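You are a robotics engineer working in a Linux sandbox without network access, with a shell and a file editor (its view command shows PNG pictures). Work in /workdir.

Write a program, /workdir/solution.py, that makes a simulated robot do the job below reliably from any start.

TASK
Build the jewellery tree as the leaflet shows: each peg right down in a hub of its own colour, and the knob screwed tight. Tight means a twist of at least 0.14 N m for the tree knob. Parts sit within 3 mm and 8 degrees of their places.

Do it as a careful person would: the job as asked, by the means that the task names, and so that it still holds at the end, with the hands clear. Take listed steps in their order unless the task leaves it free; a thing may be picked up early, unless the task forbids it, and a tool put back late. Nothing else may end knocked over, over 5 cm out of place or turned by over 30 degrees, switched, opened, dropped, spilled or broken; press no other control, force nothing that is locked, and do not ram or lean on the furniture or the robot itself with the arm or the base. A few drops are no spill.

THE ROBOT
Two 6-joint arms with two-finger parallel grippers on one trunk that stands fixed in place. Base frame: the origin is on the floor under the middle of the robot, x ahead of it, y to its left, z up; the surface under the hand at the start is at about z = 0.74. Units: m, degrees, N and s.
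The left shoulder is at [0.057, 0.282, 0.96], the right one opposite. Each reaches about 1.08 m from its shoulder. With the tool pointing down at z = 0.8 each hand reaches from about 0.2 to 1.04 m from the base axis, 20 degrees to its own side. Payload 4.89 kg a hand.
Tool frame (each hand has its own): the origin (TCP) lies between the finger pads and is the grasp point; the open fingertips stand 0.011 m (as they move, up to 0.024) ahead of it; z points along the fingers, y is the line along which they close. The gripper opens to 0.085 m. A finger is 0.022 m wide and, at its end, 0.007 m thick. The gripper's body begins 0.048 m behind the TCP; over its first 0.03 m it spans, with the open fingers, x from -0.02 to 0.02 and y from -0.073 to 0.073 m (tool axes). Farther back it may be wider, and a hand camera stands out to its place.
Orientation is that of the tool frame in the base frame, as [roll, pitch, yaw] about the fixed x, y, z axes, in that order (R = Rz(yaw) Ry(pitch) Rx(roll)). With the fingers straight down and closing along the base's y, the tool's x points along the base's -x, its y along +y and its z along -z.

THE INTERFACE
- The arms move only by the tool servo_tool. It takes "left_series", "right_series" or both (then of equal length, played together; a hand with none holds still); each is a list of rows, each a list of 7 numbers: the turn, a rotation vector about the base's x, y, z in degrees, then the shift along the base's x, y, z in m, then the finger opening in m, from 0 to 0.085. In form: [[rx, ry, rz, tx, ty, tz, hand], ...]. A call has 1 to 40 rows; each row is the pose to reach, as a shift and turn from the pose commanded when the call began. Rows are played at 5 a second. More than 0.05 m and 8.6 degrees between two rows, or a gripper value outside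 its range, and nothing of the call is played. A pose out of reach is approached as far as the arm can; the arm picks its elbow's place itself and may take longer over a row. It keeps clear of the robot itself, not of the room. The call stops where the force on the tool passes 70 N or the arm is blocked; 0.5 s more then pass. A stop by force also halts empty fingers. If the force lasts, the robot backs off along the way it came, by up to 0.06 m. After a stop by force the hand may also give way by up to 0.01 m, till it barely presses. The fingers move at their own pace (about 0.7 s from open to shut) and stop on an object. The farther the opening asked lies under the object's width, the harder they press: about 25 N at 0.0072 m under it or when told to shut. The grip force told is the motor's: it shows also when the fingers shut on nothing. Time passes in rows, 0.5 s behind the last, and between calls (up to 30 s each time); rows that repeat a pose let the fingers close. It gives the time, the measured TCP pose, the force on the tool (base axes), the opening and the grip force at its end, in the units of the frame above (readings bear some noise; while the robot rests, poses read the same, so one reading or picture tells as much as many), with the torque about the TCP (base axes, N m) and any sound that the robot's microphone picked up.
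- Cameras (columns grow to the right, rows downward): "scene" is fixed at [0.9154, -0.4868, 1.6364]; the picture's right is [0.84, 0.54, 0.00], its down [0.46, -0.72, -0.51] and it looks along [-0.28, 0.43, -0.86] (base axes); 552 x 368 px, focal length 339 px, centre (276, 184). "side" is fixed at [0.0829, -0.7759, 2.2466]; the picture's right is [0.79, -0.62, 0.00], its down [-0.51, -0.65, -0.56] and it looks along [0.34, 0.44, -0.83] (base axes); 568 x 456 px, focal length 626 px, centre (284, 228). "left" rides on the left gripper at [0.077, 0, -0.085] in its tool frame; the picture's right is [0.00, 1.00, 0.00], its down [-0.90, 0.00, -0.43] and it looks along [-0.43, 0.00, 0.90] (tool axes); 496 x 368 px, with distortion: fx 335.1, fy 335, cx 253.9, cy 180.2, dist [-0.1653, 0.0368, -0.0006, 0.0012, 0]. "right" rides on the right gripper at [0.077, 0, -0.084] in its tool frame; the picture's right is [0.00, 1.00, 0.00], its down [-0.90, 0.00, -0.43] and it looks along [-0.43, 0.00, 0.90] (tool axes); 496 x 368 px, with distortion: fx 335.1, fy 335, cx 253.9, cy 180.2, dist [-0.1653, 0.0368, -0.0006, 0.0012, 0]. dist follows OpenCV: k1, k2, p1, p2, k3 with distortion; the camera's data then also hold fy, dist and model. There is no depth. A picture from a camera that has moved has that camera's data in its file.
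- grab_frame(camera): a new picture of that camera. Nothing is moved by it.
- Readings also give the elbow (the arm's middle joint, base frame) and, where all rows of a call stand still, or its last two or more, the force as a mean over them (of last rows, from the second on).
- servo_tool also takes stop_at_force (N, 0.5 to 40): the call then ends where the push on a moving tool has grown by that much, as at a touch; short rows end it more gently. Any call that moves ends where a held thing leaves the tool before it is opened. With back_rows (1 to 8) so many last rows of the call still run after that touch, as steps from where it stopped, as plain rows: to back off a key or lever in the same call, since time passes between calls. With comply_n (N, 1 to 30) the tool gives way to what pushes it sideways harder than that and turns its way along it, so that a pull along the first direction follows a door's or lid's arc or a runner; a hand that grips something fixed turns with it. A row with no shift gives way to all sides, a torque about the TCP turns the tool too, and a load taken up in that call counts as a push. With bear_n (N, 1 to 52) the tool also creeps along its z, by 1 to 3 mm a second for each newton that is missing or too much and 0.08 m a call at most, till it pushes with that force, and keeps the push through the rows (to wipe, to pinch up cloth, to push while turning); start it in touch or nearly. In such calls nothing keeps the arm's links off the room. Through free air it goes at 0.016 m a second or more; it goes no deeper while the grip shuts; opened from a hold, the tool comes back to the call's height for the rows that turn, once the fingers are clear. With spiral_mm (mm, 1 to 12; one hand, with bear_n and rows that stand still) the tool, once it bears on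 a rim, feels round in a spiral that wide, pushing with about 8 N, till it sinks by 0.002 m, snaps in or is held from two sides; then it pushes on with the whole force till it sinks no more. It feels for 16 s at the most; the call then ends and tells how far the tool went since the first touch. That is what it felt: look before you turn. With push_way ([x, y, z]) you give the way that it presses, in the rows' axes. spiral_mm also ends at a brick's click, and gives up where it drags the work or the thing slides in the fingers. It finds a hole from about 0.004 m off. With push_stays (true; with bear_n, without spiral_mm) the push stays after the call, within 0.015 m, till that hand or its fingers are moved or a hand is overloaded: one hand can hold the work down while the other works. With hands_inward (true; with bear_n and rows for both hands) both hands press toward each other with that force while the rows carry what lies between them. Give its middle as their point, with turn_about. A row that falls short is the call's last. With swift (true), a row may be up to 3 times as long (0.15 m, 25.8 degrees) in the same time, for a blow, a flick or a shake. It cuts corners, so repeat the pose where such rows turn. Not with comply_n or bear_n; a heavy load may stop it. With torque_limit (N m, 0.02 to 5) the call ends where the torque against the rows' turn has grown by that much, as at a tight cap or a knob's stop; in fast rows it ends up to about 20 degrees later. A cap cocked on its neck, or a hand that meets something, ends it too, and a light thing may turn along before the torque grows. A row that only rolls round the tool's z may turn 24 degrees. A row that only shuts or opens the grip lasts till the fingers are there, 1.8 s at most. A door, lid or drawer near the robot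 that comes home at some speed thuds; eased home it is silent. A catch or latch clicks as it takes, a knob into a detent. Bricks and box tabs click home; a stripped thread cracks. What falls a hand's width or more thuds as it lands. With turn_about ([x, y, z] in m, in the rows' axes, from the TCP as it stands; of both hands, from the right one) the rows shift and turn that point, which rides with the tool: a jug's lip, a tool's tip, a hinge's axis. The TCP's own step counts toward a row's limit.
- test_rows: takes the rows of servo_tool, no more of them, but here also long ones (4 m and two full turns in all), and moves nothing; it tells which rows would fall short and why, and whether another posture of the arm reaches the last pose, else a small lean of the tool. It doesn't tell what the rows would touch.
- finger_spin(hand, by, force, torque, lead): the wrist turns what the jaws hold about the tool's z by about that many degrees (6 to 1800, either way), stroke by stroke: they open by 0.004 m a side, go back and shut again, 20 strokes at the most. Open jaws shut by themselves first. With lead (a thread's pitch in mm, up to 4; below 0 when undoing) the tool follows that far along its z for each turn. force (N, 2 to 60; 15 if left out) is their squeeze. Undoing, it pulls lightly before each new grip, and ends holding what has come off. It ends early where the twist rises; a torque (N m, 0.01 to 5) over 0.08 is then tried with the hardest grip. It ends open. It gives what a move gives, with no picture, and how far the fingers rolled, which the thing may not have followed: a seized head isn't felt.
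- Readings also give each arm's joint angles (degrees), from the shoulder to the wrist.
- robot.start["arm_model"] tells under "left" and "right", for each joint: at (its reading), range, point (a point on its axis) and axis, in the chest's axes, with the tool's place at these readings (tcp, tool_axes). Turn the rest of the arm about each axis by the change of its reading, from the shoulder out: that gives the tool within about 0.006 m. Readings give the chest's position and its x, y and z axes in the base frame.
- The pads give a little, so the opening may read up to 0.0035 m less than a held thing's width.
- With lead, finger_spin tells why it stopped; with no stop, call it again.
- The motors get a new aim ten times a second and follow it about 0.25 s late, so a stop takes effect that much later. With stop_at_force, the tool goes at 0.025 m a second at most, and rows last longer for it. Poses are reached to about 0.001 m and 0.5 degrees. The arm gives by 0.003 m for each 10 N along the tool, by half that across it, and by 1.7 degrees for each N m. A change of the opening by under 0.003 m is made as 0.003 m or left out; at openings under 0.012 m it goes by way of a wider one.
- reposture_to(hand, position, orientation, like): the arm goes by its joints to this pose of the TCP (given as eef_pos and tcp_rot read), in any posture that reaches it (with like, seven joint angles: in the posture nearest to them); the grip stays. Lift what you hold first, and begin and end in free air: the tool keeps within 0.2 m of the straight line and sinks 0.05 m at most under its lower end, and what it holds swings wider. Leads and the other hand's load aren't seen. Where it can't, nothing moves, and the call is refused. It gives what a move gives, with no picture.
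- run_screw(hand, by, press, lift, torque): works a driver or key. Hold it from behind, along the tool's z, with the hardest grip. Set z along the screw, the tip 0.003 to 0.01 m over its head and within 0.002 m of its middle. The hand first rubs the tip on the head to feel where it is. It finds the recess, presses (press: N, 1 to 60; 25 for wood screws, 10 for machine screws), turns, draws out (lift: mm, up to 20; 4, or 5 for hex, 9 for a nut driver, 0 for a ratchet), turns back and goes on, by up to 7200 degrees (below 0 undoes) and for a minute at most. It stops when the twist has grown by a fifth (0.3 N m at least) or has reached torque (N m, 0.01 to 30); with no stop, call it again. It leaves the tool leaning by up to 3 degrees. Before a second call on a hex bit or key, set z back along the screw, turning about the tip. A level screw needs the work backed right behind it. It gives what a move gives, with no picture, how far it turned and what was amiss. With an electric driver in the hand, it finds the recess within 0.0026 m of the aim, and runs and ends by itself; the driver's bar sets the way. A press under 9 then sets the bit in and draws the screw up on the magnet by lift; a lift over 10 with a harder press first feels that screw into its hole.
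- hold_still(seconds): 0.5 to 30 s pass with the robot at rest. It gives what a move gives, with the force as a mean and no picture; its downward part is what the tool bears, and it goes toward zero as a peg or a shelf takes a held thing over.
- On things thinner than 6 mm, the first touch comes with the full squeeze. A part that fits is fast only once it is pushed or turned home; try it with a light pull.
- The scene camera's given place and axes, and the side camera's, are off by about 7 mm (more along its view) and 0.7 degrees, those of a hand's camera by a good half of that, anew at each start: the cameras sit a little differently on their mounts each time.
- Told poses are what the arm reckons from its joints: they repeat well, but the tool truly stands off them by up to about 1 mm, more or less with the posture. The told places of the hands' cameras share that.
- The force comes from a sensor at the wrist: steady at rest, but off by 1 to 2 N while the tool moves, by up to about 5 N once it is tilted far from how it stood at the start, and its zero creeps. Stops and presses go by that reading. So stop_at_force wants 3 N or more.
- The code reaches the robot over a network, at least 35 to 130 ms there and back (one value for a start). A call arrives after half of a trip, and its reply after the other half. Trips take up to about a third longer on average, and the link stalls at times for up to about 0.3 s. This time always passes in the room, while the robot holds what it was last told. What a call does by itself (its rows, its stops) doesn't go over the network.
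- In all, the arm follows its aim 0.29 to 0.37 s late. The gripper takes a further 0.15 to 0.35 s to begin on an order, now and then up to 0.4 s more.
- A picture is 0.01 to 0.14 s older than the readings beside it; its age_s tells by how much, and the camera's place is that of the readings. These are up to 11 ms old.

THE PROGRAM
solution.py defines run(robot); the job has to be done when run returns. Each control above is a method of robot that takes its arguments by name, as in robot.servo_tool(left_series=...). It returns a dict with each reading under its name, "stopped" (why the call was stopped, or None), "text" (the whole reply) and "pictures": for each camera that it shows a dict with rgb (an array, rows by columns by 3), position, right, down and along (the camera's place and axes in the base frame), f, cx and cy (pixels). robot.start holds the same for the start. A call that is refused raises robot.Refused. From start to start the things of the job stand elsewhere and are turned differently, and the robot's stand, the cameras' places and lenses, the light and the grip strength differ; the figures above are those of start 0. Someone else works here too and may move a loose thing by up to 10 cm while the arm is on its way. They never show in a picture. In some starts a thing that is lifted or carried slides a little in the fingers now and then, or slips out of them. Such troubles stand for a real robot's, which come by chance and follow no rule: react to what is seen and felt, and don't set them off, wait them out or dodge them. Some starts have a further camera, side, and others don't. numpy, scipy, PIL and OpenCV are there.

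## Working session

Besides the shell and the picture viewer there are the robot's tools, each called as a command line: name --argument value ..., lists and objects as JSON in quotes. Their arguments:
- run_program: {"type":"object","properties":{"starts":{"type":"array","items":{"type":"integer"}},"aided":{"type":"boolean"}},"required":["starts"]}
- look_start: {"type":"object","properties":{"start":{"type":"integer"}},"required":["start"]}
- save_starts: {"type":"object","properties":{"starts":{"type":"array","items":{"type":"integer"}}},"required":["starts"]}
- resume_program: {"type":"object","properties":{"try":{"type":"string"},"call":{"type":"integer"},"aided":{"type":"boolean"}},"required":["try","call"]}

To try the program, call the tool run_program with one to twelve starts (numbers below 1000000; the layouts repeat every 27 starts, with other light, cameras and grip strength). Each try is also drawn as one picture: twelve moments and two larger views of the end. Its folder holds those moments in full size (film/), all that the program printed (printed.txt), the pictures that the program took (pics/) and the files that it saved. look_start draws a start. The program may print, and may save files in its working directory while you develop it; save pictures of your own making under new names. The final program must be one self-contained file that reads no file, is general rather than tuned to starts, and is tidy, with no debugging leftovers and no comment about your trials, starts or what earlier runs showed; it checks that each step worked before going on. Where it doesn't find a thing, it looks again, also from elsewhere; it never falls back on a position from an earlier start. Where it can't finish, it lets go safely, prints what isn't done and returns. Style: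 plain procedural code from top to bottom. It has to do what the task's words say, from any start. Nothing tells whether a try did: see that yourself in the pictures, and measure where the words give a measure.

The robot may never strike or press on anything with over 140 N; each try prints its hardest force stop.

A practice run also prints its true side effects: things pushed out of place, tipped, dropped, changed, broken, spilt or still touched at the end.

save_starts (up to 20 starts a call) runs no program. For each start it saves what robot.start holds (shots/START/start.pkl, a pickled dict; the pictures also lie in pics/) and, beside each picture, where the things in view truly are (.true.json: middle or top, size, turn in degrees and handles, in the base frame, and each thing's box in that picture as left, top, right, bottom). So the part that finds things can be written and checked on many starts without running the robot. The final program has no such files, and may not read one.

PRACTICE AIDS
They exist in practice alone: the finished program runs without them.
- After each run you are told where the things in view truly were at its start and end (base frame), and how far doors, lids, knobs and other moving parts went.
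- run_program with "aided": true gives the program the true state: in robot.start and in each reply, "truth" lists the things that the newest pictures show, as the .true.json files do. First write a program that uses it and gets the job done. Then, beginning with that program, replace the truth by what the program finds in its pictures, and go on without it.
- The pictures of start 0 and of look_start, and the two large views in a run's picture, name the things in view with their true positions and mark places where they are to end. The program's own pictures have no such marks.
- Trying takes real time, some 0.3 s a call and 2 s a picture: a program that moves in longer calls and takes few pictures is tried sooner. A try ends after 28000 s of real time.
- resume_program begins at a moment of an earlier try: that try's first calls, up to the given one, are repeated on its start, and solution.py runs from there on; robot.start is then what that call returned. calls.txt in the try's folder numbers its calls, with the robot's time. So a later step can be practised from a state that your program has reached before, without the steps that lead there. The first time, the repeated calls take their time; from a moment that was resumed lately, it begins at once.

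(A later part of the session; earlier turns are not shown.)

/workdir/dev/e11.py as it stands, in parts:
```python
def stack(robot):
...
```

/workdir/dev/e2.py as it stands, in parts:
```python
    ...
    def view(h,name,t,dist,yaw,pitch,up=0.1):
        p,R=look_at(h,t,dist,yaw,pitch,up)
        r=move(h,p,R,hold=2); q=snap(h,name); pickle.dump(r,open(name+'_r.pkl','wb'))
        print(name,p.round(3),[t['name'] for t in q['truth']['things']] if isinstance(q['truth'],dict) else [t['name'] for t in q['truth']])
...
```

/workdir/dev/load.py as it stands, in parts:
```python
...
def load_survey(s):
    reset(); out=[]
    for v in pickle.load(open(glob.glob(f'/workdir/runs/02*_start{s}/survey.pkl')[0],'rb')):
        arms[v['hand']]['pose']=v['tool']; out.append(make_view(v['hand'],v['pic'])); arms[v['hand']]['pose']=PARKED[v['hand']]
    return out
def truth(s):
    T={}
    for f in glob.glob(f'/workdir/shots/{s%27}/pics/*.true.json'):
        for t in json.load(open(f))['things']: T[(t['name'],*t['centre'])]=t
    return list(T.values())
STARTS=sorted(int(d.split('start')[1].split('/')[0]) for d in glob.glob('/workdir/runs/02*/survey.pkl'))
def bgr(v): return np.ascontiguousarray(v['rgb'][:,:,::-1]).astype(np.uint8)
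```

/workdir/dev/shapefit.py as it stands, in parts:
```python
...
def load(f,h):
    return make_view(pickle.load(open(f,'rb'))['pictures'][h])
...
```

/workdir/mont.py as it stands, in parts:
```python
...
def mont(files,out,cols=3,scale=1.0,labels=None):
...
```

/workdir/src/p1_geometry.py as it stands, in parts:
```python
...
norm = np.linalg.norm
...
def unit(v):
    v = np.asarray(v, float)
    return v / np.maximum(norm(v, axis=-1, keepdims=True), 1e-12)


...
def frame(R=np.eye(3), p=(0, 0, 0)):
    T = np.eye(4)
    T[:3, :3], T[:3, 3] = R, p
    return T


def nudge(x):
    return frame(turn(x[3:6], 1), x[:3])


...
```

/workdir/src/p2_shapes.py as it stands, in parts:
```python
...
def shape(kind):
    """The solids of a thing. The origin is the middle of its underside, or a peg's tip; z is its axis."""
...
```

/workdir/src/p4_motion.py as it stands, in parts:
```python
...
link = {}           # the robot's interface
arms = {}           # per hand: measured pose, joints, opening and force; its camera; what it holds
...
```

```bash
cd /workdir && cat src/p3_arm.py src/p4_motion.py src/p5_pictures.py
```

```text
# ---------------------------------------------------------------- the arms and hands

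HANDS = ('left', 'right')
SHOULDER = np.array([0.06, -0.42, 0.96])                # the right arm; the left one is its mirror image
UPPER_ARM, FOREARM, WRIST_OFFSET, WRIST_LINK, TOOL_LENGTH = 0.425, 0.392, 0.134, 0.1, 0.242
JOINT_LOW = np.array([-100, -40, 14, -50, 18, -171.0])
JOINT_HIGH = np.array([100, 100, 150, 255, 162, 171.0])
MIRROR = dict(left=np.array([1.0, -1.0, 1.0, 1.0]), right=np.ones(4))
OPEN = 0.085
PAD_HALF_WIDTH = 0.011


def fingertip(gap):
    """How far the fingertips stand ahead of the TCP at this opening."""
    return 0.024 - 0.013 * (gap / OPEN) ** 2.2


@functools.cache
def hand_shape(gap):
    """The solids of a hand in its tool frame."""
    g, tip = gap / 2, fingertip(gap)
    solids = [block((0, 0, -0.075), (0.015, 0.022, 0.027)), block((0, 0, -0.085), (0.015, 0.042, 0.015)),
              cone((0, 0, -0.1), (0, 0, -0.2), 0.0375), block((-0.042, 0, -0.101), (0.012, 0.017, 0.019)),
              block((0.081, 0, -0.099), (0.013, 0.013, 0.013), turn(Y, -25)),
              cone((0.037, 0, -0.122), (0.07, 0, -0.107), 0.005)]
    for side in (-1, 1):
        solids += [block((0, side * (g + 0.0036), tip - 0.01875), (PAD_HALF_WIDTH, 0.0036, 0.01875)),
                   block((0, side * (g + 0.0098), tip - 0.023), (0.0075, 0.0037, 0.017))]
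        inner, outer = (g + 0.008, tip - 0.042), (g + 0.0265, tip - 0.05)
        knuckle = (0.056 + 0.16 * g, -0.062 - 0.56 * g)
        for a, b, width in (((0.013, -0.077), inner, 0.018), (inner, outer, 0.0135),
                            (outer, knuckle, 0.012), (knuckle, (0.031, -0.083), 0.009)):
            a, b = np.array([0, side * a[0], a[1]]), np.array([0, side * b[0], b[1]])
            along = unit(b - a)
            solids.append(block((a + b) / 2, (width, 0.0065, norm(b - a) / 2 + 0.005), np.c_[X, np.cross(along, X), along]))
    return solids


@functools.cache
def hand_beads(gap):
    return beads(hand_shape(gap))


def mirrored(hand, T):
    return T * np.outer(MIRROR[hand], MIRROR[hand])


def dot(a, b):
    return (a * b).sum(-1)


def arm_axes(q1):
    zero = np.zeros_like(q1)
    return np.c_[np.cos(q1), np.sin(q1), zero], np.c_[-np.sin(q1), np.cos(q1), zero]


def in_plane(outward, angle):
    return np.sin(angle)[:, None] * outward + np.cos(angle)[:, None] * Z


def joints_for(hand, poses):
    """Joint angles for a series of tool poses, with the elbow up; NaN where one is out of reach."""
    T = mirrored(hand, np.reshape(poses, (-1, 4, 4)))
    tool_x, tool_z = T[:, :3, 0], T[:, :3, 2]
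    wrist = T[:, :3, 3] - TOOL_LENGTH * tool_z - SHOULDER
    with np.errstate(invalid='ignore'):
        q1 = np.arctan2(wrist[:, 1], wrist[:, 0]) - np.arcsin(WRIST_OFFSET / norm(wrist[:, :2], axis=1))
        outward, inward = arm_axes(q1)
        lean = (np.arctan2(dot(tool_z, outward), tool_z[:, 2]) % (2 * np.pi)) - np.pi / 2
        link = in_plane(outward, lean)
        r, z = dot(wrist - WRIST_LINK * link, outward), (wrist - WRIST_LINK * link)[:, 2]
        q3 = np.arccos((r * r + z * z - UPPER_ARM ** 2 - FOREARM ** 2) / (2 * UPPER_ARM * FOREARM))
        q2 = np.arctan2(r, z) - np.arctan2(FOREARM * np.sin(q3), UPPER_ARM + FOREARM * np.cos(q3))
        q6 = np.arctan2(dot(tool_x, np.cross(link, tool_z)), -dot(tool_x, link))
        q = np.degrees(np.c_[q1, q2, q3, q2 + q3 + np.pi / 2 - lean, np.arccos(dot(tool_z, inward)), q6])
    q[~((q > JOINT_LOW) & (q < JOINT_HIGH)).all(1)] = np.nan
    return q


def arm_pose(hand, joints):
    """For a series of joint angles: the tool poses, the balls that fill the arm, and their radii."""
    q1, q2, q3, q4, q5, q6 = np.radians(np.reshape(joints, (-1, 6))).T
    outward, inward = arm_axes(q1)
    lean = q2 + q3 - q4 + np.pi / 2
    link = in_plane(outward, lean)
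    elbow = SHOULDER + UPPER_ARM * in_plane(outward, q2)
    bend = elbow + FOREARM * in_plane(outward, q2 + q3)
    knee = bend + WRIST_OFFSET * inward
    wrist = knee + WRIST_LINK * link
    tool_z = np.sin(q5)[:, None] * in_plane(outward, lean + np.pi / 2) + np.cos(q5)[:, None] * inward
    tool_x = np.sin(q6)[:, None] * np.cross(link, tool_z) - np.cos(q6)[:, None] * link
    T = np.tile(np.eye(4), (len(q1), 1, 1))
    T[:, :3] = np.stack([tool_x, np.cross(tool_z, tool_x), tool_z, wrist + TOOL_LENGTH * tool_z], -1)
    limbs = ((elbow, bend, 12, 0.048), (SHOULDER + 0.138 * inward, elbow + 0.138 * inward, 8, 0.068),
             (elbow, elbow + 0.138 * inward, 3, 0.068), (bend - 0.015 * inward, knee, 6, 0.05),
             (knee - 0.025 * link, wrist, 5, 0.048), (wrist - 0.025 * tool_z, wrist + 0.05 * tool_z, 4, 0.046))
    centres = np.concatenate([np.linspace(a, b, n, axis=1) for a, b, n, _ in limbs], 1)
    return mirrored(hand, T), centres * MIRROR[hand][:3], np.concatenate([[r] * n for _, _, n, r in limbs])


# ---------------------------------------------------------------- what is known, and moving

link = {}           # the robot's interface
arms = {}           # per hand: measured pose, joints, opening and force; its camera; what it holds
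things = []         # each has a kind, a pose and a place: 'table', 'tree', or the hand that holds it
furniture = []      # solids that never move
ROOMY = 0.05        # clearances are not told apart beyond this
PARKED = dict(left=frame(pointing(0), (0.45, 0.5, 1.12)), right=frame(pointing(0), (0.45, -0.5, 1.12)))


class Trouble(Exception):
    """A step went wrong; it can be tried again after a new look."""


def take_readings(reply):
    for hand in HANDS:
        axes = Rotation.from_euler('xyz', reply[hand + '_tcp_rot'], degrees=True).as_matrix()
        arms[hand].update(pose=frame(axes, reply[hand + '_eef_pos']), gap=reply[hand + '_finger_gap'],
                          joints=np.delete(reply[hand + '_joint angles'], 2),
                          force=np.array(reply.get(hand + '_mean force', reply[hand + '_ft_force'])))
        if arms[hand]['held']:
            arms[hand]['held']['pose'] = arms[hand]['pose'] @ arms[hand]['held']['in hand']


def clearance(hand, joints, gap, load=None, skip=()):
    """For a series of joint angles: how far arm, hand and load stay from everything else."""
    joints = np.reshape(joints, (-1, 6))
    room = np.full(len(joints), -1.0)
    reached = ~np.isnan(joints[:, 0])
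    if not reached.any():
        return room
    T, limb, limb_radius = arm_pose(hand, joints[reached])
    tool = hand_beads(round(gap, 3))
    if load:
        b = shape_beads(load['kind'])
        tool = np.r_[tool, np.c_[apply(load['in hand'], b[:, :3]), b[:, 3]]]
    P = np.concatenate([limb, tool[:, :3] @ T[:, :3, :3].transpose(0, 2, 1) + T[:, None, :3, 3]], 1)
    radius = np.r_[limb_radius, tool[:, 3]]
    least = np.minimum(P[..., 2] - TABLE - radius, ROOMY).min(1)
    least = np.minimum(least, (0.72 - np.abs(P[..., 1]) - radius).min(1))
    least = np.minimum(least, P[:, len(limb_radius):, 0].min(1) - 0.2)

    other = arms['left' if hand == 'right' else 'right']
    _, other_limb, other_radius = arm_pose(other['hand'], other['joints'])
    coarse = radius > 0.01
    for centres, radii, mine in ((other_limb, other_radius + 0.03, coarse),
                                 (apply(other['pose'], [[(0, 0, -0.05), (0, 0, -0.12)]]), np.full(2, 0.13), coarse),
                                 (limb[:, :12], limb_radius[:12], coarse & (np.arange(len(radius)) >= len(limb_radius)))):
        apart = norm(P[:, mine, None] - centres[:, None], axis=-1) - radius[mine, None] - radii
        least = np.minimum(least, apart.min((1, 2)))

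    low, high = (P - radius[:, None]).min(1) - ROOMY, (P + radius[:, None]).max(1) + ROOMY
    obstacles = [(np.eye(4), [s], s['a'], np.abs(s['R']) @ s['half']) for s in furniture]
    obstacles += [(t['pose'], shape(t['kind']), middle(t), np.abs(t['pose'][:3, :3]) @ bounds(t['kind'])[1])
                  for t in things if t['place'] not in HANDS and not any(t is s for s in skip)]
    for pose, solids, centre, half in obstacles:
        rows = np.flatnonzero(((centre + half > low) & (centre - half < high)).all(1))
        if len(rows):
            i, j = np.nonzero((np.abs(P[rows] - centre) - half).max(2) < radius + least[rows, None].clip(0))
            np.minimum.at(least, rows[i], distance(solids, apply(inverse(pose), P[rows[i], j])) - radius[j])
    room[reached] = least
    return room


def between(A, B, steps):
    """Poses along the straight way from A to B, without A."""
    swing = turn_of(B[:3, :3] @ A[:3, :3].T)
    return np.array([frame(turn(swing, f) @ A[:3, :3], A[:3, 3] + f * (B - A)[:3, 3])
                     for f in np.arange(1, steps + 1) / steps])


def play(hand, poses, opening=None, **limits):
    """Moves the hand through the poses. Tells whether one of the limits ended the move."""
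    arm = arms[hand]
    arm['opening'] = arm['opening'] if opening is None else opening
    poses = list(poses)
    while poses:
        rows = []
        while poses and len(rows) < 40:
            swing = turn_of(poses[0][:3, :3] @ arm['pose'][:3, :3].T)
            if rows and norm(swing) > 160:
                break
            rows.append([float(v) for v in (*swing, *(poses.pop(0) - arm['pose'])[:3, 3], arm['opening'])])
        reply = link['robot'].servo_tool(**{hand + '_series': rows}, **limits)
        take_readings(reply)
        check_hold(hand, reply)
        if reply['stopped'] and not (limits and 'as was asked' in reply['stopped']):
            raise Trouble(f'the {hand} arm stopped: {reply["stopped"]}')
        if reply['stopped']:
            return True
    return False


def check_hold(hand, reply):
    held = arms[hand]['held']
    if held and ('left the tool' in (reply['stopped'] or '') or arms[hand]['gap'] < 0.003):
        arms[hand]['held'] = None
        things[:] = [t for t in things if t is not held]
        raise Trouble(f'the {held["kind"]} slipped out of the {hand} hand')


def glide(hand, goal, step=0.01, rest=0, **limits):
    """A straight move."""
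    start = arms[hand]['pose']
    steps = max(norm((goal - start)[:3, 3]) / step, norm(turn_of(goal[:3, :3] @ start[:3, :3].T)) / min(400 * step, 7), 1)
    return play(hand, [*between(start, goal, math.ceil(steps))] + [goal] * rest, **limits)


def settle_at(hand, goal, within=0.0004):
    """A short straight move, corrected until the measured pose is the goal."""
    for _ in range(4):
        glide(hand, goal, step=0.008, rest=3)
        if norm((goal - arms[hand]['pose'])[:3, 3]) < within:
            return


def set_fingers(hand, opening):
    play(hand, [arms[hand]['pose']] * 4, opening)


def find_path(hand, goal):
    """The quickest clear way to a pose through a handful of stepping poses, as rows to play."""
    arm = arms[hand]
    rod = next((t['pose'][:3, 3] for t in things if t['kind'] == 'foot'), np.zeros(3))
    stones = [goal, PARKED[hand]]
    for end in (arm['pose'], goal):
        away = unit((apply(end, (0, 0, -0.04)) - rod) * (1, 1, 0))
        ways = [up * Z + out * away for up in (0, 0.04, 0.1, 0.18, 0.28) for out in (0, 0.06, 0.15) if up or out]
        ways += [-back * end[:3, 2] for back in (0.03, 0.08)]
        stones += [shifted(end, way) for way in ways]
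        for pull in (0, 0.12, 0.25):
            spot = end[:3, 3] + pull * unit(PARKED[hand][:3, 3] - end[:3, 3])
            stones += [frame(pointing(bearing(np.cross(end[:3, 1], Z))), (*spot[:2], z)) for z in (0.95, 1.13)]
    nodes = np.r_[[arm['joints']], joints_for(hand, stones)]
    room = clearance(hand, nodes, arm['gap'], arm['held'])
    if room[1] < 0:
        return None
    nodes = nodes[(room > 0.012) | (np.arange(len(nodes)) < 2)]
    sweep = np.abs(nodes[:, None] - nodes[None]) @ np.radians([0.8, 0.7, 0.5, 0.3, 0.25, 0.1])
    cost, legs = sweep + 0.08, {}
    for _ in range(250):
        length, before = dijkstra(cost, indices=0, return_predecessors=True)
        if np.isinf(length[1]):
            return None
        route = [1]
        while route[0] != 0:
            route.insert(0, before[route[0]])
        for a, b in itertools.pairwise(route):
            if (a, b) not in legs:
                joints = np.linspace(nodes[a], nodes[b], 2 + int(sweep[a, b] / 0.015))
                free, T = clearance(hand, joints, arm['gap'], arm['held']), arm_pose(hand, joints)[0]
                near_ends = [r - 0.002 + 0.2 * norm((T - end)[:, :3, 3], axis=1) for r, end in zip(room, (arm['pose'], goal))]
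                if (free < np.minimum(np.minimum(*near_ends), 0.015)).any():
                    cost[a, b] = 0
                    break
                legs[a, b] = paced(hand, joints, T, free)
        else:
            return [T for leg in itertools.pairwise(route) for T in legs[leg]]
    return None


def paced(hand, joints, T, free):
    """Spaces the rows of a leg: slow where there is little room, and with a halt at its end."""
    step = np.clip(0.9 * np.minimum(free[1:], free[:-1]), 0.01, 0.04)
    swing = norm(turn_of(T[1:, :3, :3] @ T[:-1, :3, :3].transpose(0, 2, 1)), axis=1)
    time = np.r_[0, np.cumsum(np.maximum(norm(np.diff(T[:, :3, 3], axis=0), axis=1) / step, swing / np.minimum(300 * step, 7.5)))]
    ticks = np.r_[np.linspace(0, time[-1], math.ceil(time[-1]) + 1)[1:], time[-1]]
    return arm_pose(hand, np.stack([np.interp(ticks, time, q) for q in joints.T], 1))[0]


def travel(hand, goal):
    """A planned move. The other arm is parked first."""
    for mover, pose in [(h, PARKED[h]) for h in HANDS if h != hand] + [(hand, goal)]:
        if mover == hand or norm((arms[mover]['pose'] - pose)[:3, 3]) > 0.02:
            rows = find_path(mover, pose)
            if rows is None:
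                raise Trouble(f'no clear way for the {mover} arm')
            play(mover, rows + [pose])


# ---------------------------------------------------------------- pictures

def make_view(hand, picture):
    """A hand camera's picture, with its lens, its told place and its colours relative to the table's."""
    arm = arms[hand]
    axes = Rotation.from_matrix(np.array([picture['right'], picture['down'], picture['along']]).T).as_matrix()
    rgb = cv2.GaussianBlur(np.asarray(picture['rgb'], np.float32), (0, 0), 0.6)
    view = dict(hand=hand, rgb=rgb, told=frame(axes, picture['position']), tool=arm['pose'], gap=round(arm['gap'], 3),
                lens=np.array([[picture['f'], 0, picture['cx']], [0, picture.get('fy', picture['f']), picture['cy']], [0, 0, 1]]),
                dist=np.array(picture.get('dist', np.zeros(5)), float), error=np.zeros(6))
    return view


def camera_of(view):
    return view['told'] @ nudge(arms[view['hand']]['mount error'] + view['error'])


def pixels(view, C):
    """Where points given in the camera's frame show in the picture."""
    x, y = (np.clip(C[..., k] / np.maximum(C[..., 2], 1e-3), -1.5, 1.5) for k in (0, 1))
    k1, k2, p1, p2, k3 = view['dist']
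    r2 = x * x + y * y
    gain = 1 + r2 * (k1 + r2 * (k2 + r2 * k3))
    bent = np.stack([x * gain + 2 * p1 * x * y + p2 * (r2 + 2 * x * x), y * gain + p1 * (r2 + 2 * y * y) + 2 * p2 * x * y], -1)
    return bent * np.diag(view['lens'])[:2] + view['lens'][:2, 2]


def rays(view, uv):
    xy = cv2.undistortPointsIter(np.reshape(uv, (-1, 1, 2)).astype(float), view['lens'], view['dist'], None, None, (3, 20, 1e-6))
    return unit(np.c_[xy.reshape(-1, 2), np.ones(len(xy))])


def in_picture(view, uv, rim=4):
    return ((uv > rim) & (uv < np.array(view['rgb'].shape[1::-1]) - 1 - rim)).all(-1)


def sample(image, uv):
    if image.ndim == 3:
        return np.stack([sample(image[..., k], uv) for k in range(image.shape[2])], -1)
    return map_coordinates(image, uv.reshape(-1, 2)[:, ::-1].T, order=1, mode='nearest').reshape(uv.shape[:-1])
```

```bash
cd /workdir && cat dev/load.py dev/vis.py dev/e13.py mont.py
```

```text
import glob,pickle,sys,json,time
sys.path.insert(0,'/workdir')
from mont import mont
for f in sorted(glob.glob('/workdir/src/p*.py')): exec(compile(open(f).read(),f,'exec'))
def reset():
    things.clear(); furniture.clear()
    for h in HANDS: arms[h]={'hand':h,'held':None,'opening':OPEN,'gap':OPEN,'mount error':np.zeros(6),'pose':PARKED[h],'joints':joints_for(h,PARKED[h])[0]}
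def load_survey(s):
    reset(); out=[]
    for v in pickle.load(open(glob.glob(f'/workdir/runs/02*_start{s}/survey.pkl')[0],'rb')):
        arms[v['hand']]['pose']=v['tool']; out.append(make_view(v['hand'],v['pic'])); arms[v['hand']]['pose']=PARKED[v['hand']]
    return out
def truth(s):
    T={}
    for f in glob.glob(f'/workdir/shots/{s%27}/pics/*.true.json'):
        for t in json.load(open(f))['things']: T[(t['name'],*t['centre'])]=t
    return list(T.values())
STARTS=sorted(int(d.split('start')[1].split('/')[0]) for d in glob.glob('/workdir/runs/02*/survey.pkl'))
def bgr(v): return np.ascontiguousarray(v['rgb'][:,:,::-1]).astype(np.uint8)
import math
import cv2
import numpy as np
from scipy.ndimage import map_coordinates
from scipy.spatial.transform import Rotation

X, Y, Z = np.eye(3)
norm = np.linalg.norm

def unit(v):
    v = np.asarray(v, float)
    return v / np.maximum(norm(v, axis=-1, keepdims=True), 1e-12)

def turn(axis, degrees):
    return Rotation.from_rotvec(np.asarray(axis, float) * degrees, degrees=True).as_matrix()

def frame(R=np.eye(3), p=(0, 0, 0)):
    T = np.eye(4)
    T[:3, :3], T[:3, 3] = R, p
    return T

def nudge(x):
    return frame(turn(x[3:6], 1), x[:3])

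def inverse(T):
    return frame(T[:3, :3].T, -T[:3, :3].T @ T[:3, 3])

def apply(T, P):
    return np.asarray(P) @ T[:3, :3].T + T[:3, 3]

def across(axis):
    u = unit(np.cross(axis, X if abs(axis[0]) < 0.8 else Y))
    return u, np.cross(axis, u)

def make_view(pic):
    axes = np.array([pic['right'], pic['down'], pic['along']], float).T
    rgb = np.asarray(pic['rgb'], np.float32)
    return dict(told=frame(Rotation.from_matrix(axes).as_matrix(), pic['position']), rgb=rgb,
                smooth=cv2.GaussianBlur(rgb, (0, 0), 0.6),
                K=np.array([[pic['f'], 0, pic['cx']], [0, pic.get('fy', pic['f']), pic['cy']], [0, 0, 1.0]]),
                dist=np.array(pic.get('dist', np.zeros(5)), float))

def pixels(view, P):
    z = np.maximum(P[..., 2], 1e-3)
    x, y = np.clip(P[..., 0] / z, -1.5, 1.5), np.clip(P[..., 1] / z, -1.5, 1.5)
    k1, k2, p1, p2, k3 = view['dist']
    r2 = x * x + y * y
    g = 1 + r2 * (k1 + r2 * (k2 + r2 * k3))
    K = view['K']
    return np.stack([K[0, 0] * (x * g + 2 * p1 * x * y + p2 * (r2 + 2 * x * x)) + K[0, 2],
                     K[1, 1] * (y * g + p1 * (r2 + 2 * y * y) + 2 * p2 * x * y) + K[1, 2]], -1)

def rays(view, uv):
    uv = np.asarray(uv, float).reshape(-1, 1, 2)
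    xy = cv2.undistortPointsIter(uv, view['K'], view['dist'], None, None, (3, 20, 1e-6)).reshape(-1, 2)
    return unit(np.c_[xy, np.ones(len(xy))])

def sample(image, uv):
    flat = np.ascontiguousarray(uv.reshape(-1, 2)[:, ::-1].T)
    if image.ndim == 2:
        return map_coordinates(image, flat, order=1, mode='nearest').reshape(uv.shape[:-1])
    return np.stack([sample(image[..., k], uv) for k in range(image.shape[2])], -1)

def cone(a, b, ra, rb=None, rims=(1, 1), sides=1):
    return dict(kind='cone', a=np.array(a, float), b=np.array(b, float), ra=ra, rb=ra if rb is None else rb, rims=rims, sides=sides)
def ball(c, r):
    return dict(kind='ball', a=np.array(c, float), ra=r)
def block(T, half):
    return dict(kind='block', T=T, half=np.array(half, float))
def ring(c, axis, r):
    return dict(kind='ring', a=np.array(c, float), axis=np.array(axis, float), ra=r)
def line(a, b, n=8):
    return dict(kind='line', a=np.array(a, float), b=np.array(b, float), n=n)

def depth(solids, eye, dirs, shrink=0.0):
    best = np.full(len(dirs), np.inf)
    with np.errstate(divide='ignore', invalid='ignore'):
        for s in solids:
            if s['kind'] == 'ball':
                o = s['a'] - eye
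                m = dirs @ o
                t = m - np.sqrt(m * m - o @ o + (s['ra'] - shrink) ** 2)
            elif s['kind'] == 'block':
                o, d = apply(inverse(s['T']), eye), dirs @ s['T'][:3, :3]
                t1, t2 = (shrink - s['half'] - o) / d, (s['half'] - shrink - o) / d
                t, far = np.minimum(t1, t2).max(1), np.maximum(t1, t2).min(1)
                t = np.where(t < far, t, np.nan)
            elif s['kind'] == 'cone':
                length = norm(s['b'] - s['a'])
                w = (s['b'] - s['a']) / length
                k = (s['rb'] - s['ra']) / length
                o = eye - s['a']
                oz, dz = o @ w, dirs @ w
                r0 = s['ra'] - shrink + k * oz
                A = 1 - dz * dz * (1 + k * k)
                B = dirs @ o - oz * dz - r0 * k * dz
                C = o @ o - oz * oz - r0 * r0
                root = np.sqrt(B * B - A * C)
                t = np.full(len(dirs), np.nan)
                for q in ((-B - root) / A, (-B + root) / A):
                    h = oz + q * dz
                    t = np.fmin(t, np.where((h > shrink) & (h < length - shrink), q, np.nan))
                for h in (shrink, length - shrink):
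                    q = (h - oz) / dz
                    t = np.fmin(t, np.where(A * q * q + 2 * B * q + C < 0, q, np.nan))
            else:
                continue
            best = np.fmin(best, np.where(t > 0, t, np.nan))
    return best

def contours(solids, eye):
    P, T = [], []
    def circle(c, axis, r, size):
        u, v = across(axis)
        a = np.linspace(0, 2 * np.pi, 24 if size < 0.0095 else 48 if size < 0.03 else 96, endpoint=False)[:, None]
        P.append(c + r * (np.cos(a) * u + np.sin(a) * v))
        T.append(np.cos(a) * v - np.sin(a) * u)
    def segment(a, b, n):
        P.append(a + (b - a) * ((np.arange(n) + 0.5) / n)[:, None])
        T.append(np.tile(unit(b - a), (n, 1)))
    for s in solids:
        if s['kind'] == 'ring':
            circle(s['a'], s['axis'], s['ra'], s['ra'])
        elif s['kind'] == 'line':
            segment(s['a'], s['b'], s['n'])
        elif s['kind'] == 'ball':
            o = eye - s['a']
            q = s['ra'] ** 2 / (o @ o)
            circle(s['a'] + o * q, unit(o), s['ra'] * math.sqrt(max(1 - q, 0)), s['ra'])
        elif s['kind'] == 'cone':
            length = norm(s['b'] - s['a'])
            w = (s['b'] - s['a']) / length
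            for c, r, shown in zip((s['a'], s['b']), (s['ra'], s['rb']), s['rims']):
                if shown:
                    circle(c, w, r, r)
            if s['sides']:
                o = eye - s['a']
                radial = o - (o @ w) * w
                cos = np.clip((s['ra'] + (s['rb'] - s['ra']) * (o @ w) / length) / max(norm(radial), 1e-9), -1, 1)
                u = unit(radial)
                for sign in (1, -1):
                    n = cos * u + sign * math.sqrt(1 - cos * cos) * np.cross(w, u)
                    segment(s['a'] + s['ra'] * n, s['b'] + s['rb'] * n, s['sides'])
    return np.concatenate(P), np.concatenate(T)

def outline(view, solids, T, hidden_by=()):
    """T: object -> camera"""
    eye = inverse(T)[:3, 3]
    P, tangent = contours(solids, eye)
    C = apply(T, P)
    uv = pixels(view, C)
    t = unit(pixels(view, apply(T, P + 1e-4 * tangent)) - uv)
    n = np.c_[t[:, 1], -t[:, 0]]
    far = norm(C, axis=1)
    rows, cols = view['rgb'].shape[:2]
    ok = (C[:, 2] > 0.02) & (uv > 4).all(1) & (uv < [cols - 5, rows - 5]).all(1)
    ok &= depth(solids, eye, unit(P - eye), 0.0001) > far - 0.001
    sides = [rays(view, uv + k * n) for k in (2.0, -2.0)]
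    plus, minus = (np.isfinite(depth(solids, eye, d @ T[:3, :3])) for d in sides)
    for others, U in hidden_by:
        for d in sides:
            ok &= depth(others, inverse(U)[:3, 3], d @ U[:3, :3]) > far
    n[plus & ~minus] *= -1
    return dict(P=P[ok], uv=uv[ok], n=n[ok], outer=(plus != minus)[ok], ok=ok)

def find_edges(view, line_, reach):
    uv, n = line_['uv'], line_['n']
    t = np.c_[-n[:, 1], n[:, 0]]
    s = np.arange(-reach - 1, reach + 1.01, 0.25)
    grid = uv[:, None, None] + s[None, :, None, None] * n[:, None, None] + np.array([-1., 0, 1])[None, None, :, None] * t[:, None, None]
    profile = sample(view['smooth'], grid).mean(2)
    g = profile[:, 6:] - profile[:, :-6]
    s = s[3:-3]
    grey = g.mean(2)
    power = np.sqrt(grey ** 2 + 2.0 * ((g - grey[..., None]) ** 2).sum(2))
    peak = (power[:, 1:-1] >= power[:, :-2]) & (power[:, 1:-1] > power[:, 2:])
    k = 1 + np.argmax(peak * power[:, 1:-1] * np.exp(-0.5 * (s[1:-1] / reach) ** 2), 1)
    i = np.arange(len(k))
    a, b, c = power[i, k - 1], power[i, k], power[i, k + 1]
    offset = s[k] + 0.125 * np.clip((a - c) / np.minimum(a - 2 * b + c, -1e-6), -1, 1)
    return offset, b * peak[i, k - 1]
import pickle
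def cam_at(x,y,yaw,pitch,z=1.08):
    R=pointing(yaw,pitch); o=R@[0.077,0,-0.085]
    return frame(R,[x-o[0],y-o[1],z])
def run(robot):
    link['robot']=robot; out=[]
    for h in HANDS: arms[h]=dict(hand=h,held=None,opening=OPEN)
    take_readings(robot.start)
    furniture.append(block((0.75,0,0.87),(0.35,0.6,0.145)))
    for h in HANDS: glide(h,shifted(arms[h]['pose'],(1.11-arms[h]['pose'][2,3])*Z),0.03)
    for h in HANDS:
        for l in [(0.58,0.38,0,-15),(0.76,0.33,0,-2),(0.80,0.04,70,-10),(0.58,0.22,-80,-15)]+[(0.74,0.15,0,22,1.1)]*(h=='left'):
            T=cam_at(*l)
            if h=='right': T=mirrored('left',T)
            travel(h,T)
            r=robot.grab_frame(camera=h); out.append(dict(hand=h,pic=r['pictures'][h],truth=r.get('truth'),tool=arms[h]['pose'],gap=arms[h]['gap']))
    pickle.dump(out,open('survey.pkl','wb'))
import sys,cv2,numpy as np
def mont(files,out,cols=3,scale=1.0,labels=None):
    ims=[cv2.imread(f) if isinstance(f,str) else f for f in files]
    ims=[cv2.resize(i,None,fx=scale,fy=scale,interpolation=cv2.INTER_CUBIC if scale>1 else cv2.INTER_AREA) for i in ims]
    h=max(i.shape[0] for i in ims);w=max(i.shape[1] for i in ims)
    rows=(len(ims)+cols-1)//cols
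    M=np.zeros((rows*h,cols*w,3),np.uint8)
    for k,i in enumerate(ims):
        i=i.copy()
        l=labels[k] if labels else (files[k][-28:] if isinstance(files[k],str) else str(k))
        cv2.putText(i,str(l),(3,12),0,0.4,(0,255,255),1)
        M[k//cols*h:k//cols*h+i.shape[0],k%cols*w:k%cols*w+i.shape[1]]=i
    cv2.imwrite(out,M)
if __name__=='__main__':
    mont(sys.argv[4:],sys.argv[1],int(sys.argv[2]),float(sys.argv[3]))
```

```bash
cd /workdir && python -c "
exec(open('dev/load.py').read())
print(STARTS)
vs=load_survey(0)
mont([bgr(v) for v in vs],'tmp/a.png',3,1.0)
for t in truth(0): print(t)
"
```

```text
[0, 4, 5, 6, 8, 11, 12, 13, 16, 19, 22, 24]
{'name': 'marble tree foot', 'centre': [0.712, 0.017, 0.874], 'size': [0.136, 0.136, 0.268], 'yaw': 2.0, 'tilt': 0, 'foot_top_z': [0.74, 1.008], 'box': [-14, 121, 119, 261]}
{'name': 'ring dish', 'centre': [0.572, 0.0, 0.752], 'size': [0.092, 0.092, 0.024], 'yaw': 99.0, 'tilt': 0, 'foot_top_z': [0.74, 0.764], 'box': [-5, 25, 69, 108]}
{'name': 'brass spacer', 'centre': [0.838, -0.265, 0.758], 'size': [0.021, 0.02, 0.036], 'yaw': -9.0, 'tilt': 0, 'foot_top_z': [0.74, 0.776]}
{'name': 'teal tree peg', 'centre': [0.638, 0.267, 0.759], 'size': [0.014, 0.014, 0.11], 'yaw': -98.0, 'tilt': 90, 'foot_top_z': [0.751, 0.767], 'box': [240, 71, 264, 163]}
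{'name': 'teal tree peg', 'centre': [0.632, 0.223, 0.759], 'size': [0.014, 0.014, 0.11], 'yaw': -98.0, 'tilt': 90, 'foot_top_z': [0.751, 0.767], 'box': [205, 65, 224, 158]}
{'name': 'teal tree peg', 'centre': [0.626, 0.184, 0.759], 'size': [0.014, 0.014, 0.11], 'yaw': -98.0, 'tilt': 90, 'foot_top_z': [0.751, 0.767], 'box': [172, 60, 189, 153]}
{'name': 'teal tree peg', 'centre': [0.62, 0.14, 0.759], 'size': [0.014, 0.014, 0.11], 'yaw': -98.0, 'tilt': 90, 'foot_top_z': [0.751, 0.767], 'box': [136, 56, 151, 149]}
{'name': 'teal tree hub', 'centre': [0.745, -0.109, 0.757], 'size': [0.054, 0.054, 0.034], 'yaw': 119.0, 'tilt': 0, 'foot_top_z': [0.74, 0.774], 'box': [-15, 176, 16, 216]}
{'name': 'brass spacer', 'centre': [0.597, -0.156, 0.758], 'size': [0.021, 0.02, 0.036], 'yaw': -48.0, 'tilt': 0, 'foot_top_z': [0.74, 0.776]}
{'name': 'pink tree peg', 'centre': [0.799, 0.293, 0.759], 'size': [0.014, 0.014, 0.09], 'yaw': -99.0, 'tilt': 90, 'foot_top_z': [0.751, 0.767], 'box': [261, 204, 280, 261]}
{'name': 'pink tree peg', 'centre': [0.793, 0.251, 0.759], 'size': [0.014, 0.014, 0.09], 'yaw': -99.0, 'tilt': 90, 'foot_top_z': [0.751, 0.767], 'box': [232, 201, 249, 257]}
{'name': 'pink tree peg', 'centre': [0.786, 0.207, 0.759], 'size': [0.014, 0.014, 0.09], 'yaw': -99.0, 'tilt': 90, 'foot_top_z': [0.751, 0.767], 'box': [201, 196, 215, 253]}
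{'name': 'pink tree peg', 'centre': [0.78, 0.166, 0.759], 'size': [0.014, 0.014, 0.09], 'yaw': -99.0, 'tilt': 90, 'foot_top_z': [0.751, 0.767], 'box': [171, 192, 183, 249]}
{'name': 'pink tree hub', 'centre': [0.854, -0.336, 0.757], 'size': [0.068, 0.068, 0.034], 'yaw': -85.0, 'tilt': 0, 'foot_top_z': [0.74, 0.774]}
{'name': 'brass spacer', 'centre': [0.888, -0.206, 0.758], 'size': [0.021, 0.02, 0.036], 'yaw': 10.0, 'tilt': 0, 'foot_top_z': [0.74, 0.776]}
{'name': 'yellow tree peg', 'centre': [0.606, -0.255, 0.759], 'size': [0.014, 0.014, 0.07], 'yaw': -103.0, 'tilt': 90, 'foot_top_z': [0.751, 0.767]}
```

View /workdir/tmp/a.png

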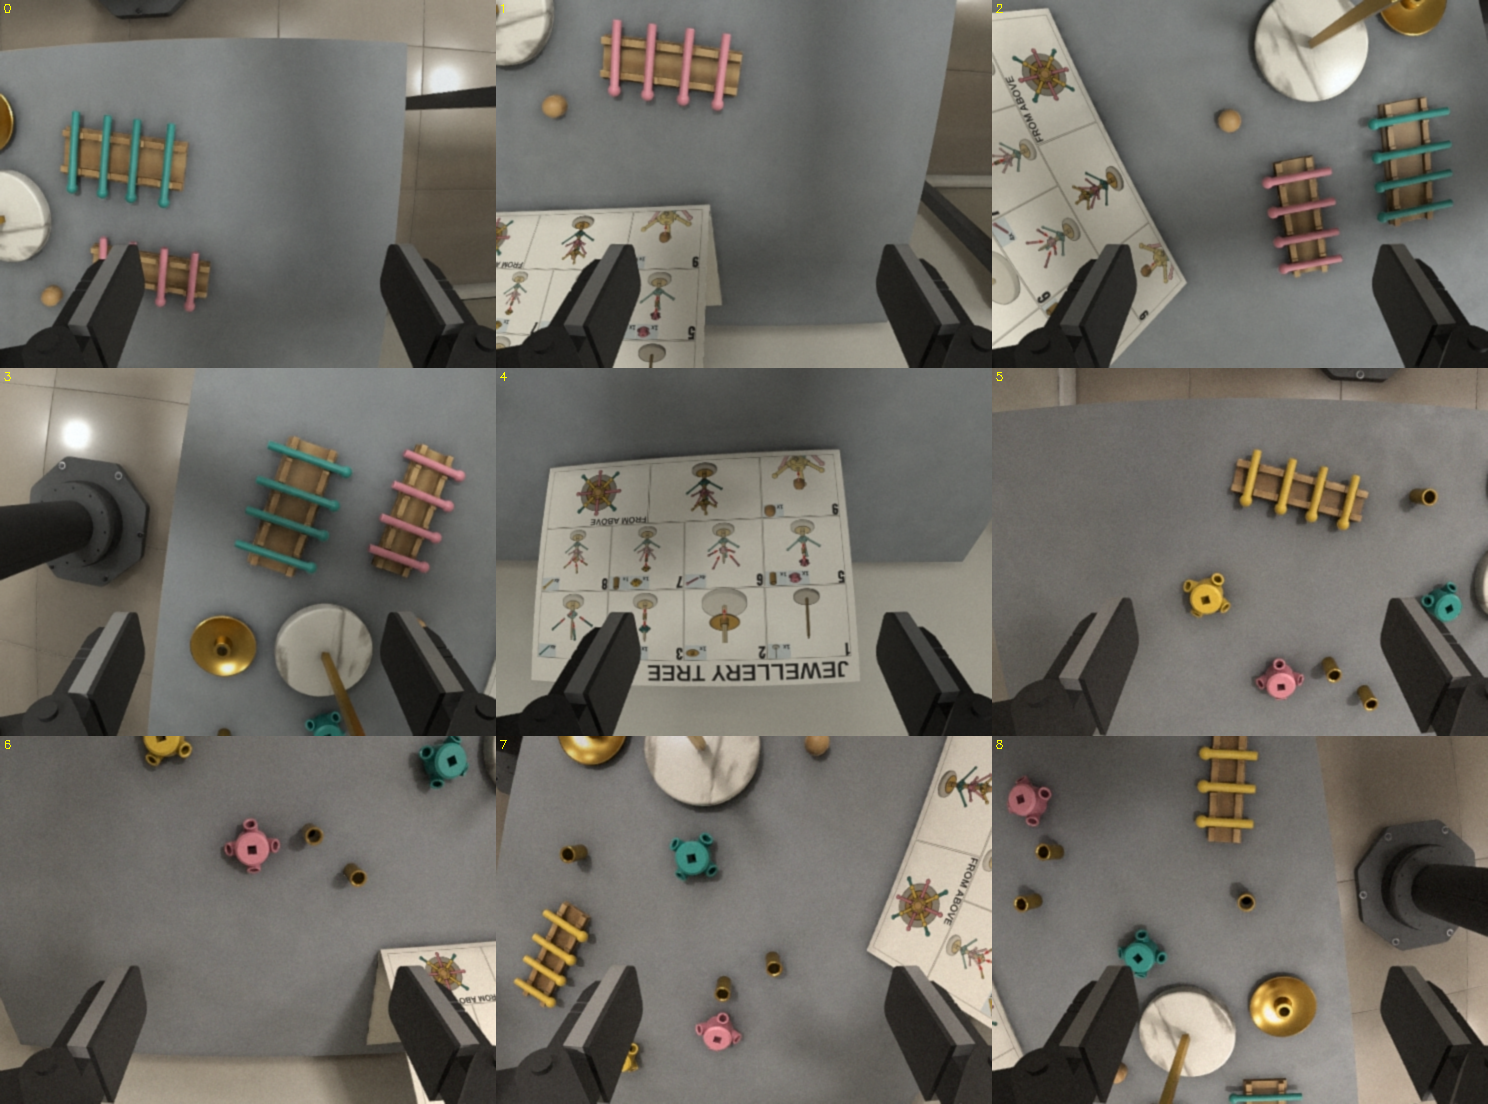

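```bash
cd /workdir && python -c "
exec(open('dev/load.py').read())
ims=[];labs=[]
for s in STARTS[1:]:
    vs=load_survey(s)
    for k in (2,4,7):
        ims.append(bgr(vs[k]));labs.append(f'{s}/{k}')
mont(ims,'tmp/a.png',6,0.6,labs)
"
```

```text
(no output)
```

View /workdir/tmp/a.png

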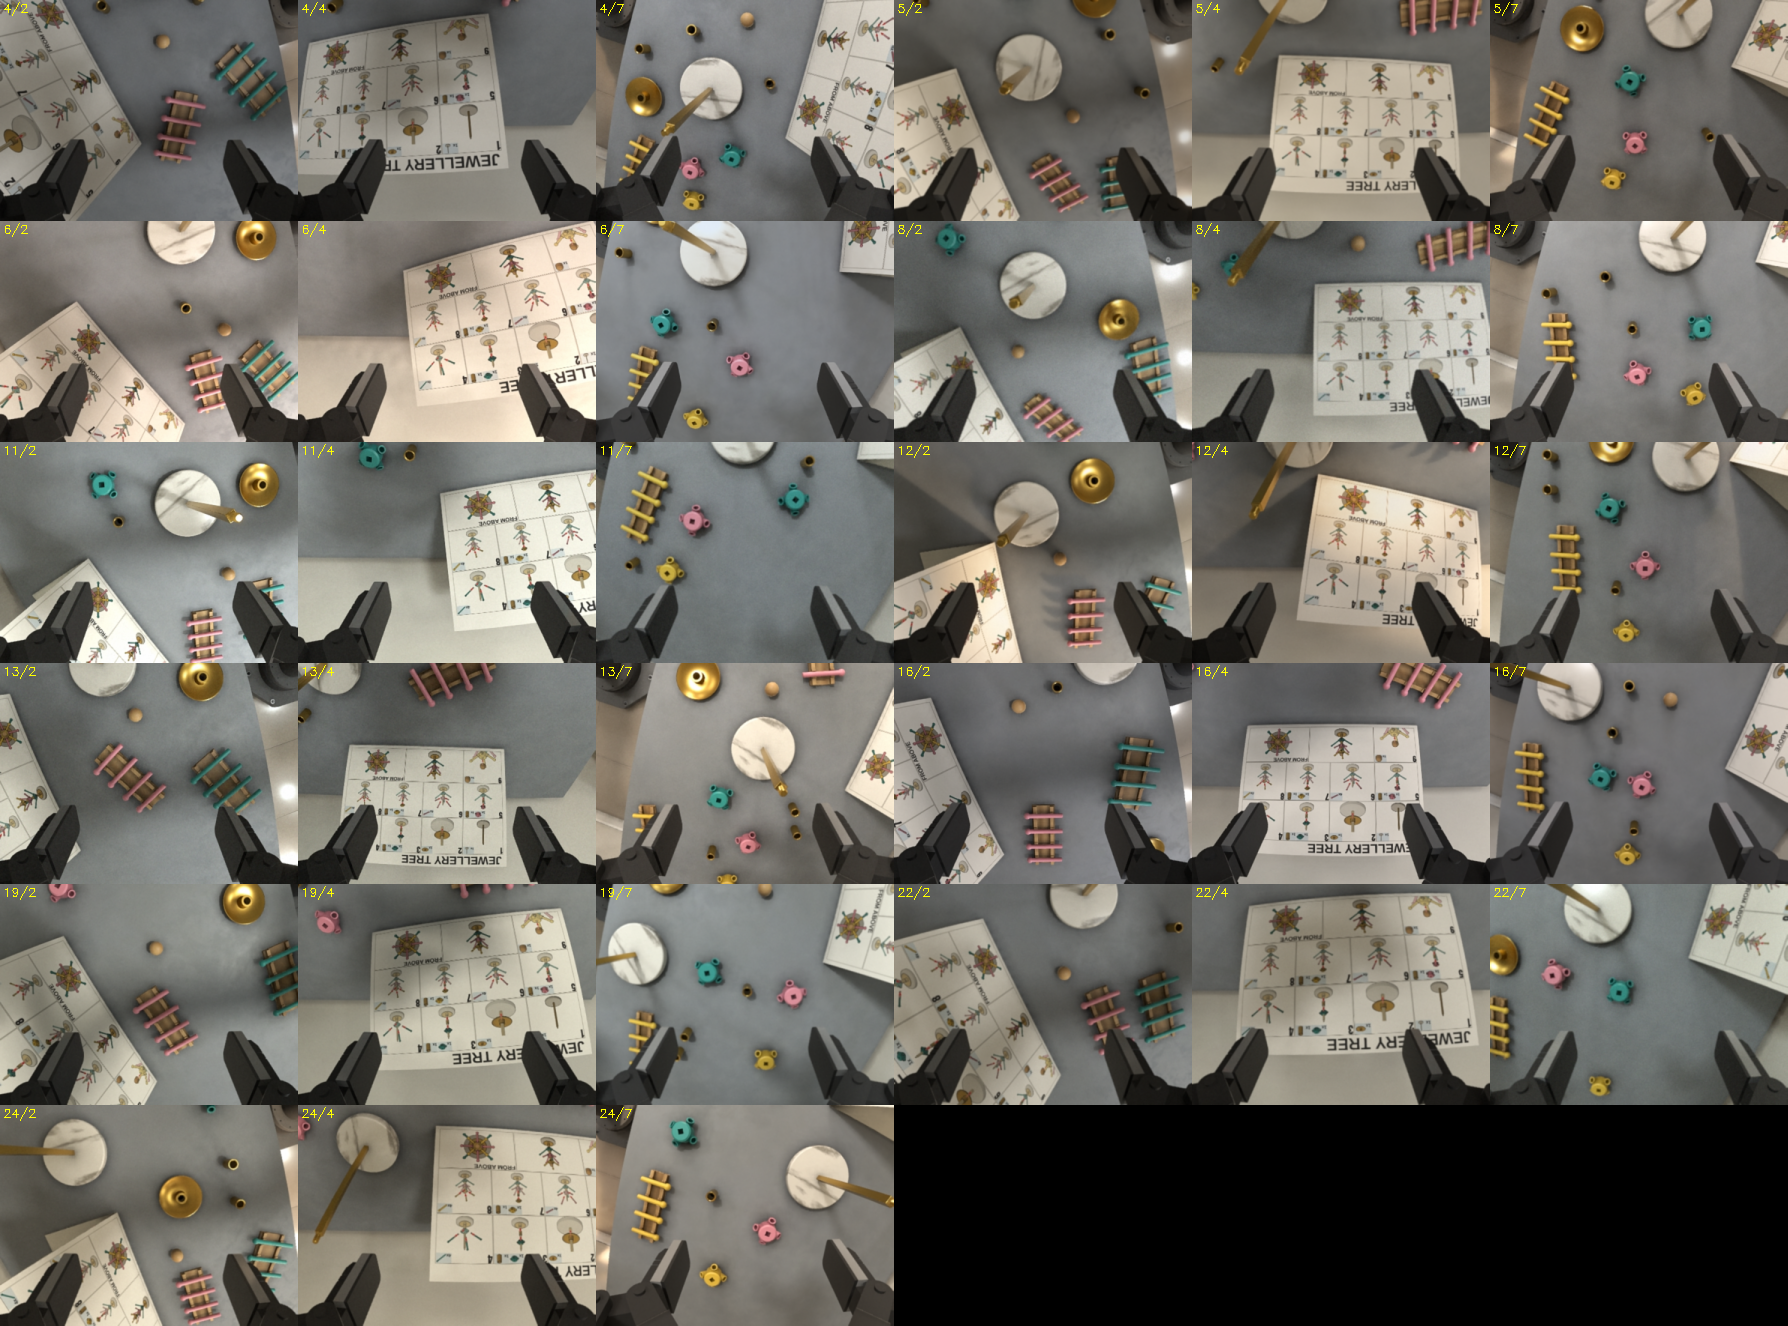

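```bash
cd /workdir && cat > src/p5_pictures.py <<'EOF'
# ---------------------------------------------------------------- pictures

def make_view(hand, picture):
    """A hand camera's picture, with its lens, its told place and a mask for each colour of the kit."""
    arm = arms[hand]
    axes = Rotation.from_matrix(np.array([picture['right'], picture['down'], picture['along']]).T).as_matrix()
    rgb = cv2.GaussianBlur(np.asarray(picture['rgb'], np.float32), (0, 0), 0.6)
    logs = np.log(cv2.GaussianBlur(rgb, (0, 0), 0.7) + 8)
    tint = logs[..., [0, 2]] - logs[..., 1:2]
    red, blue = np.moveaxis(tint - np.median(tint[norm(tint, axis=2) < 0.2], 0), 2, 0)
    masks = dict(teal=red < -0.25, pink=(red > 0.17) & (blue > -0.45 * red), yellow=blue < -0.47,
                 brass=(blue < -0.25) & (red > 0.05), wood=(red > 0.1) & (blue < -0.14) & (blue > -0.62))
    return dict(hand=hand, rgb=rgb, masks={name: mask.astype(np.float32) for name, mask in masks.items()},
                told=frame(axes, picture['position']), tool=arm['pose'], gap=round(arm['gap'], 3), error=np.zeros(6),
                lens=np.array([[picture['f'], 0, picture['cx']], [0, picture.get('fy', picture['f']), picture['cy']], [0, 0, 1]]),
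                dist=np.array(picture.get('dist', np.zeros(5)), float))


def take_view(hand):
    return make_view(hand, link['robot'].grab_frame(camera=hand)['pictures'][hand])


def camera_of(view):
    return view['told'] @ nudge(arms[view['hand']]['mount error'] + view['error'])


def pixels(view, C):
    """Where points given in the camera's frame show in the picture."""
    x, y = (np.clip(C[..., k] / np.maximum(C[..., 2], 1e-3), -1.5, 1.5) for k in (0, 1))
    k1, k2, p1, p2, k3 = view['dist']
    r2 = x * x + y * y
    gain = 1 + r2 * (k1 + r2 * (k2 + r2 * k3))
    bent = np.stack([x * gain + 2 * p1 * x * y + p2 * (r2 + 2 * x * x), y * gain + p1 * (r2 + 2 * y * y) + 2 * p2 * x * y], -1)
    return bent * np.diag(view['lens'])[:2] + view['lens'][:2, 2]


def rays(view, uv):
    xy = cv2.undistortPointsIter(np.reshape(uv, (-1, 1, 2)).astype(float), view['lens'], view['dist'], None, None, (3, 20, 1e-6))
    return unit(np.c_[xy.reshape(-1, 2), np.ones(len(xy))])


def in_picture(view, uv, rim=4):
    return ((uv > rim) & (uv < np.array(view['rgb'].shape[1::-1]) - 1 - rim)).all(-1)


def sample(image, uv):
    if image.ndim == 3:
        return np.stack([sample(image[..., k], uv) for k in range(image.shape[2])], -1)
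    return map_coordinates(image, uv.reshape(-1, 2)[:, ::-1].T, order=1, mode='nearest').reshape(uv.shape[:-1])
EOF
cat > tmp/t1.py <<'EOF'
exec(open('dev/load.py').read())
ims=[];labs=[]
for s,k in ((0,7),(4,7),(6,7),(12,2),(13,7),(16,7),(19,2),(24,2),(11,7)):
    v=load_survey(s)[k]; m=v['masks']
    im=(bgr(v)*0.5).astype(np.uint8)
    im[m['wood']>0]=(60,120,180); im[m['brass']>0]=(0,150,90); im[(m['brass']>0)&(m['wood']>0)]=(200,100,0); im[m['yellow']>0]=(0,255,255); im[m['teal']>0]=(255,255,0); im[m['pink']>0]=(255,0,255)
    ims.append(im);labs.append(f'{s}/{k}')
mont(ims,'tmp/a.png',3,1.2,labs)
EOF
python tmp/t1.py
```

```text
(no output)
```

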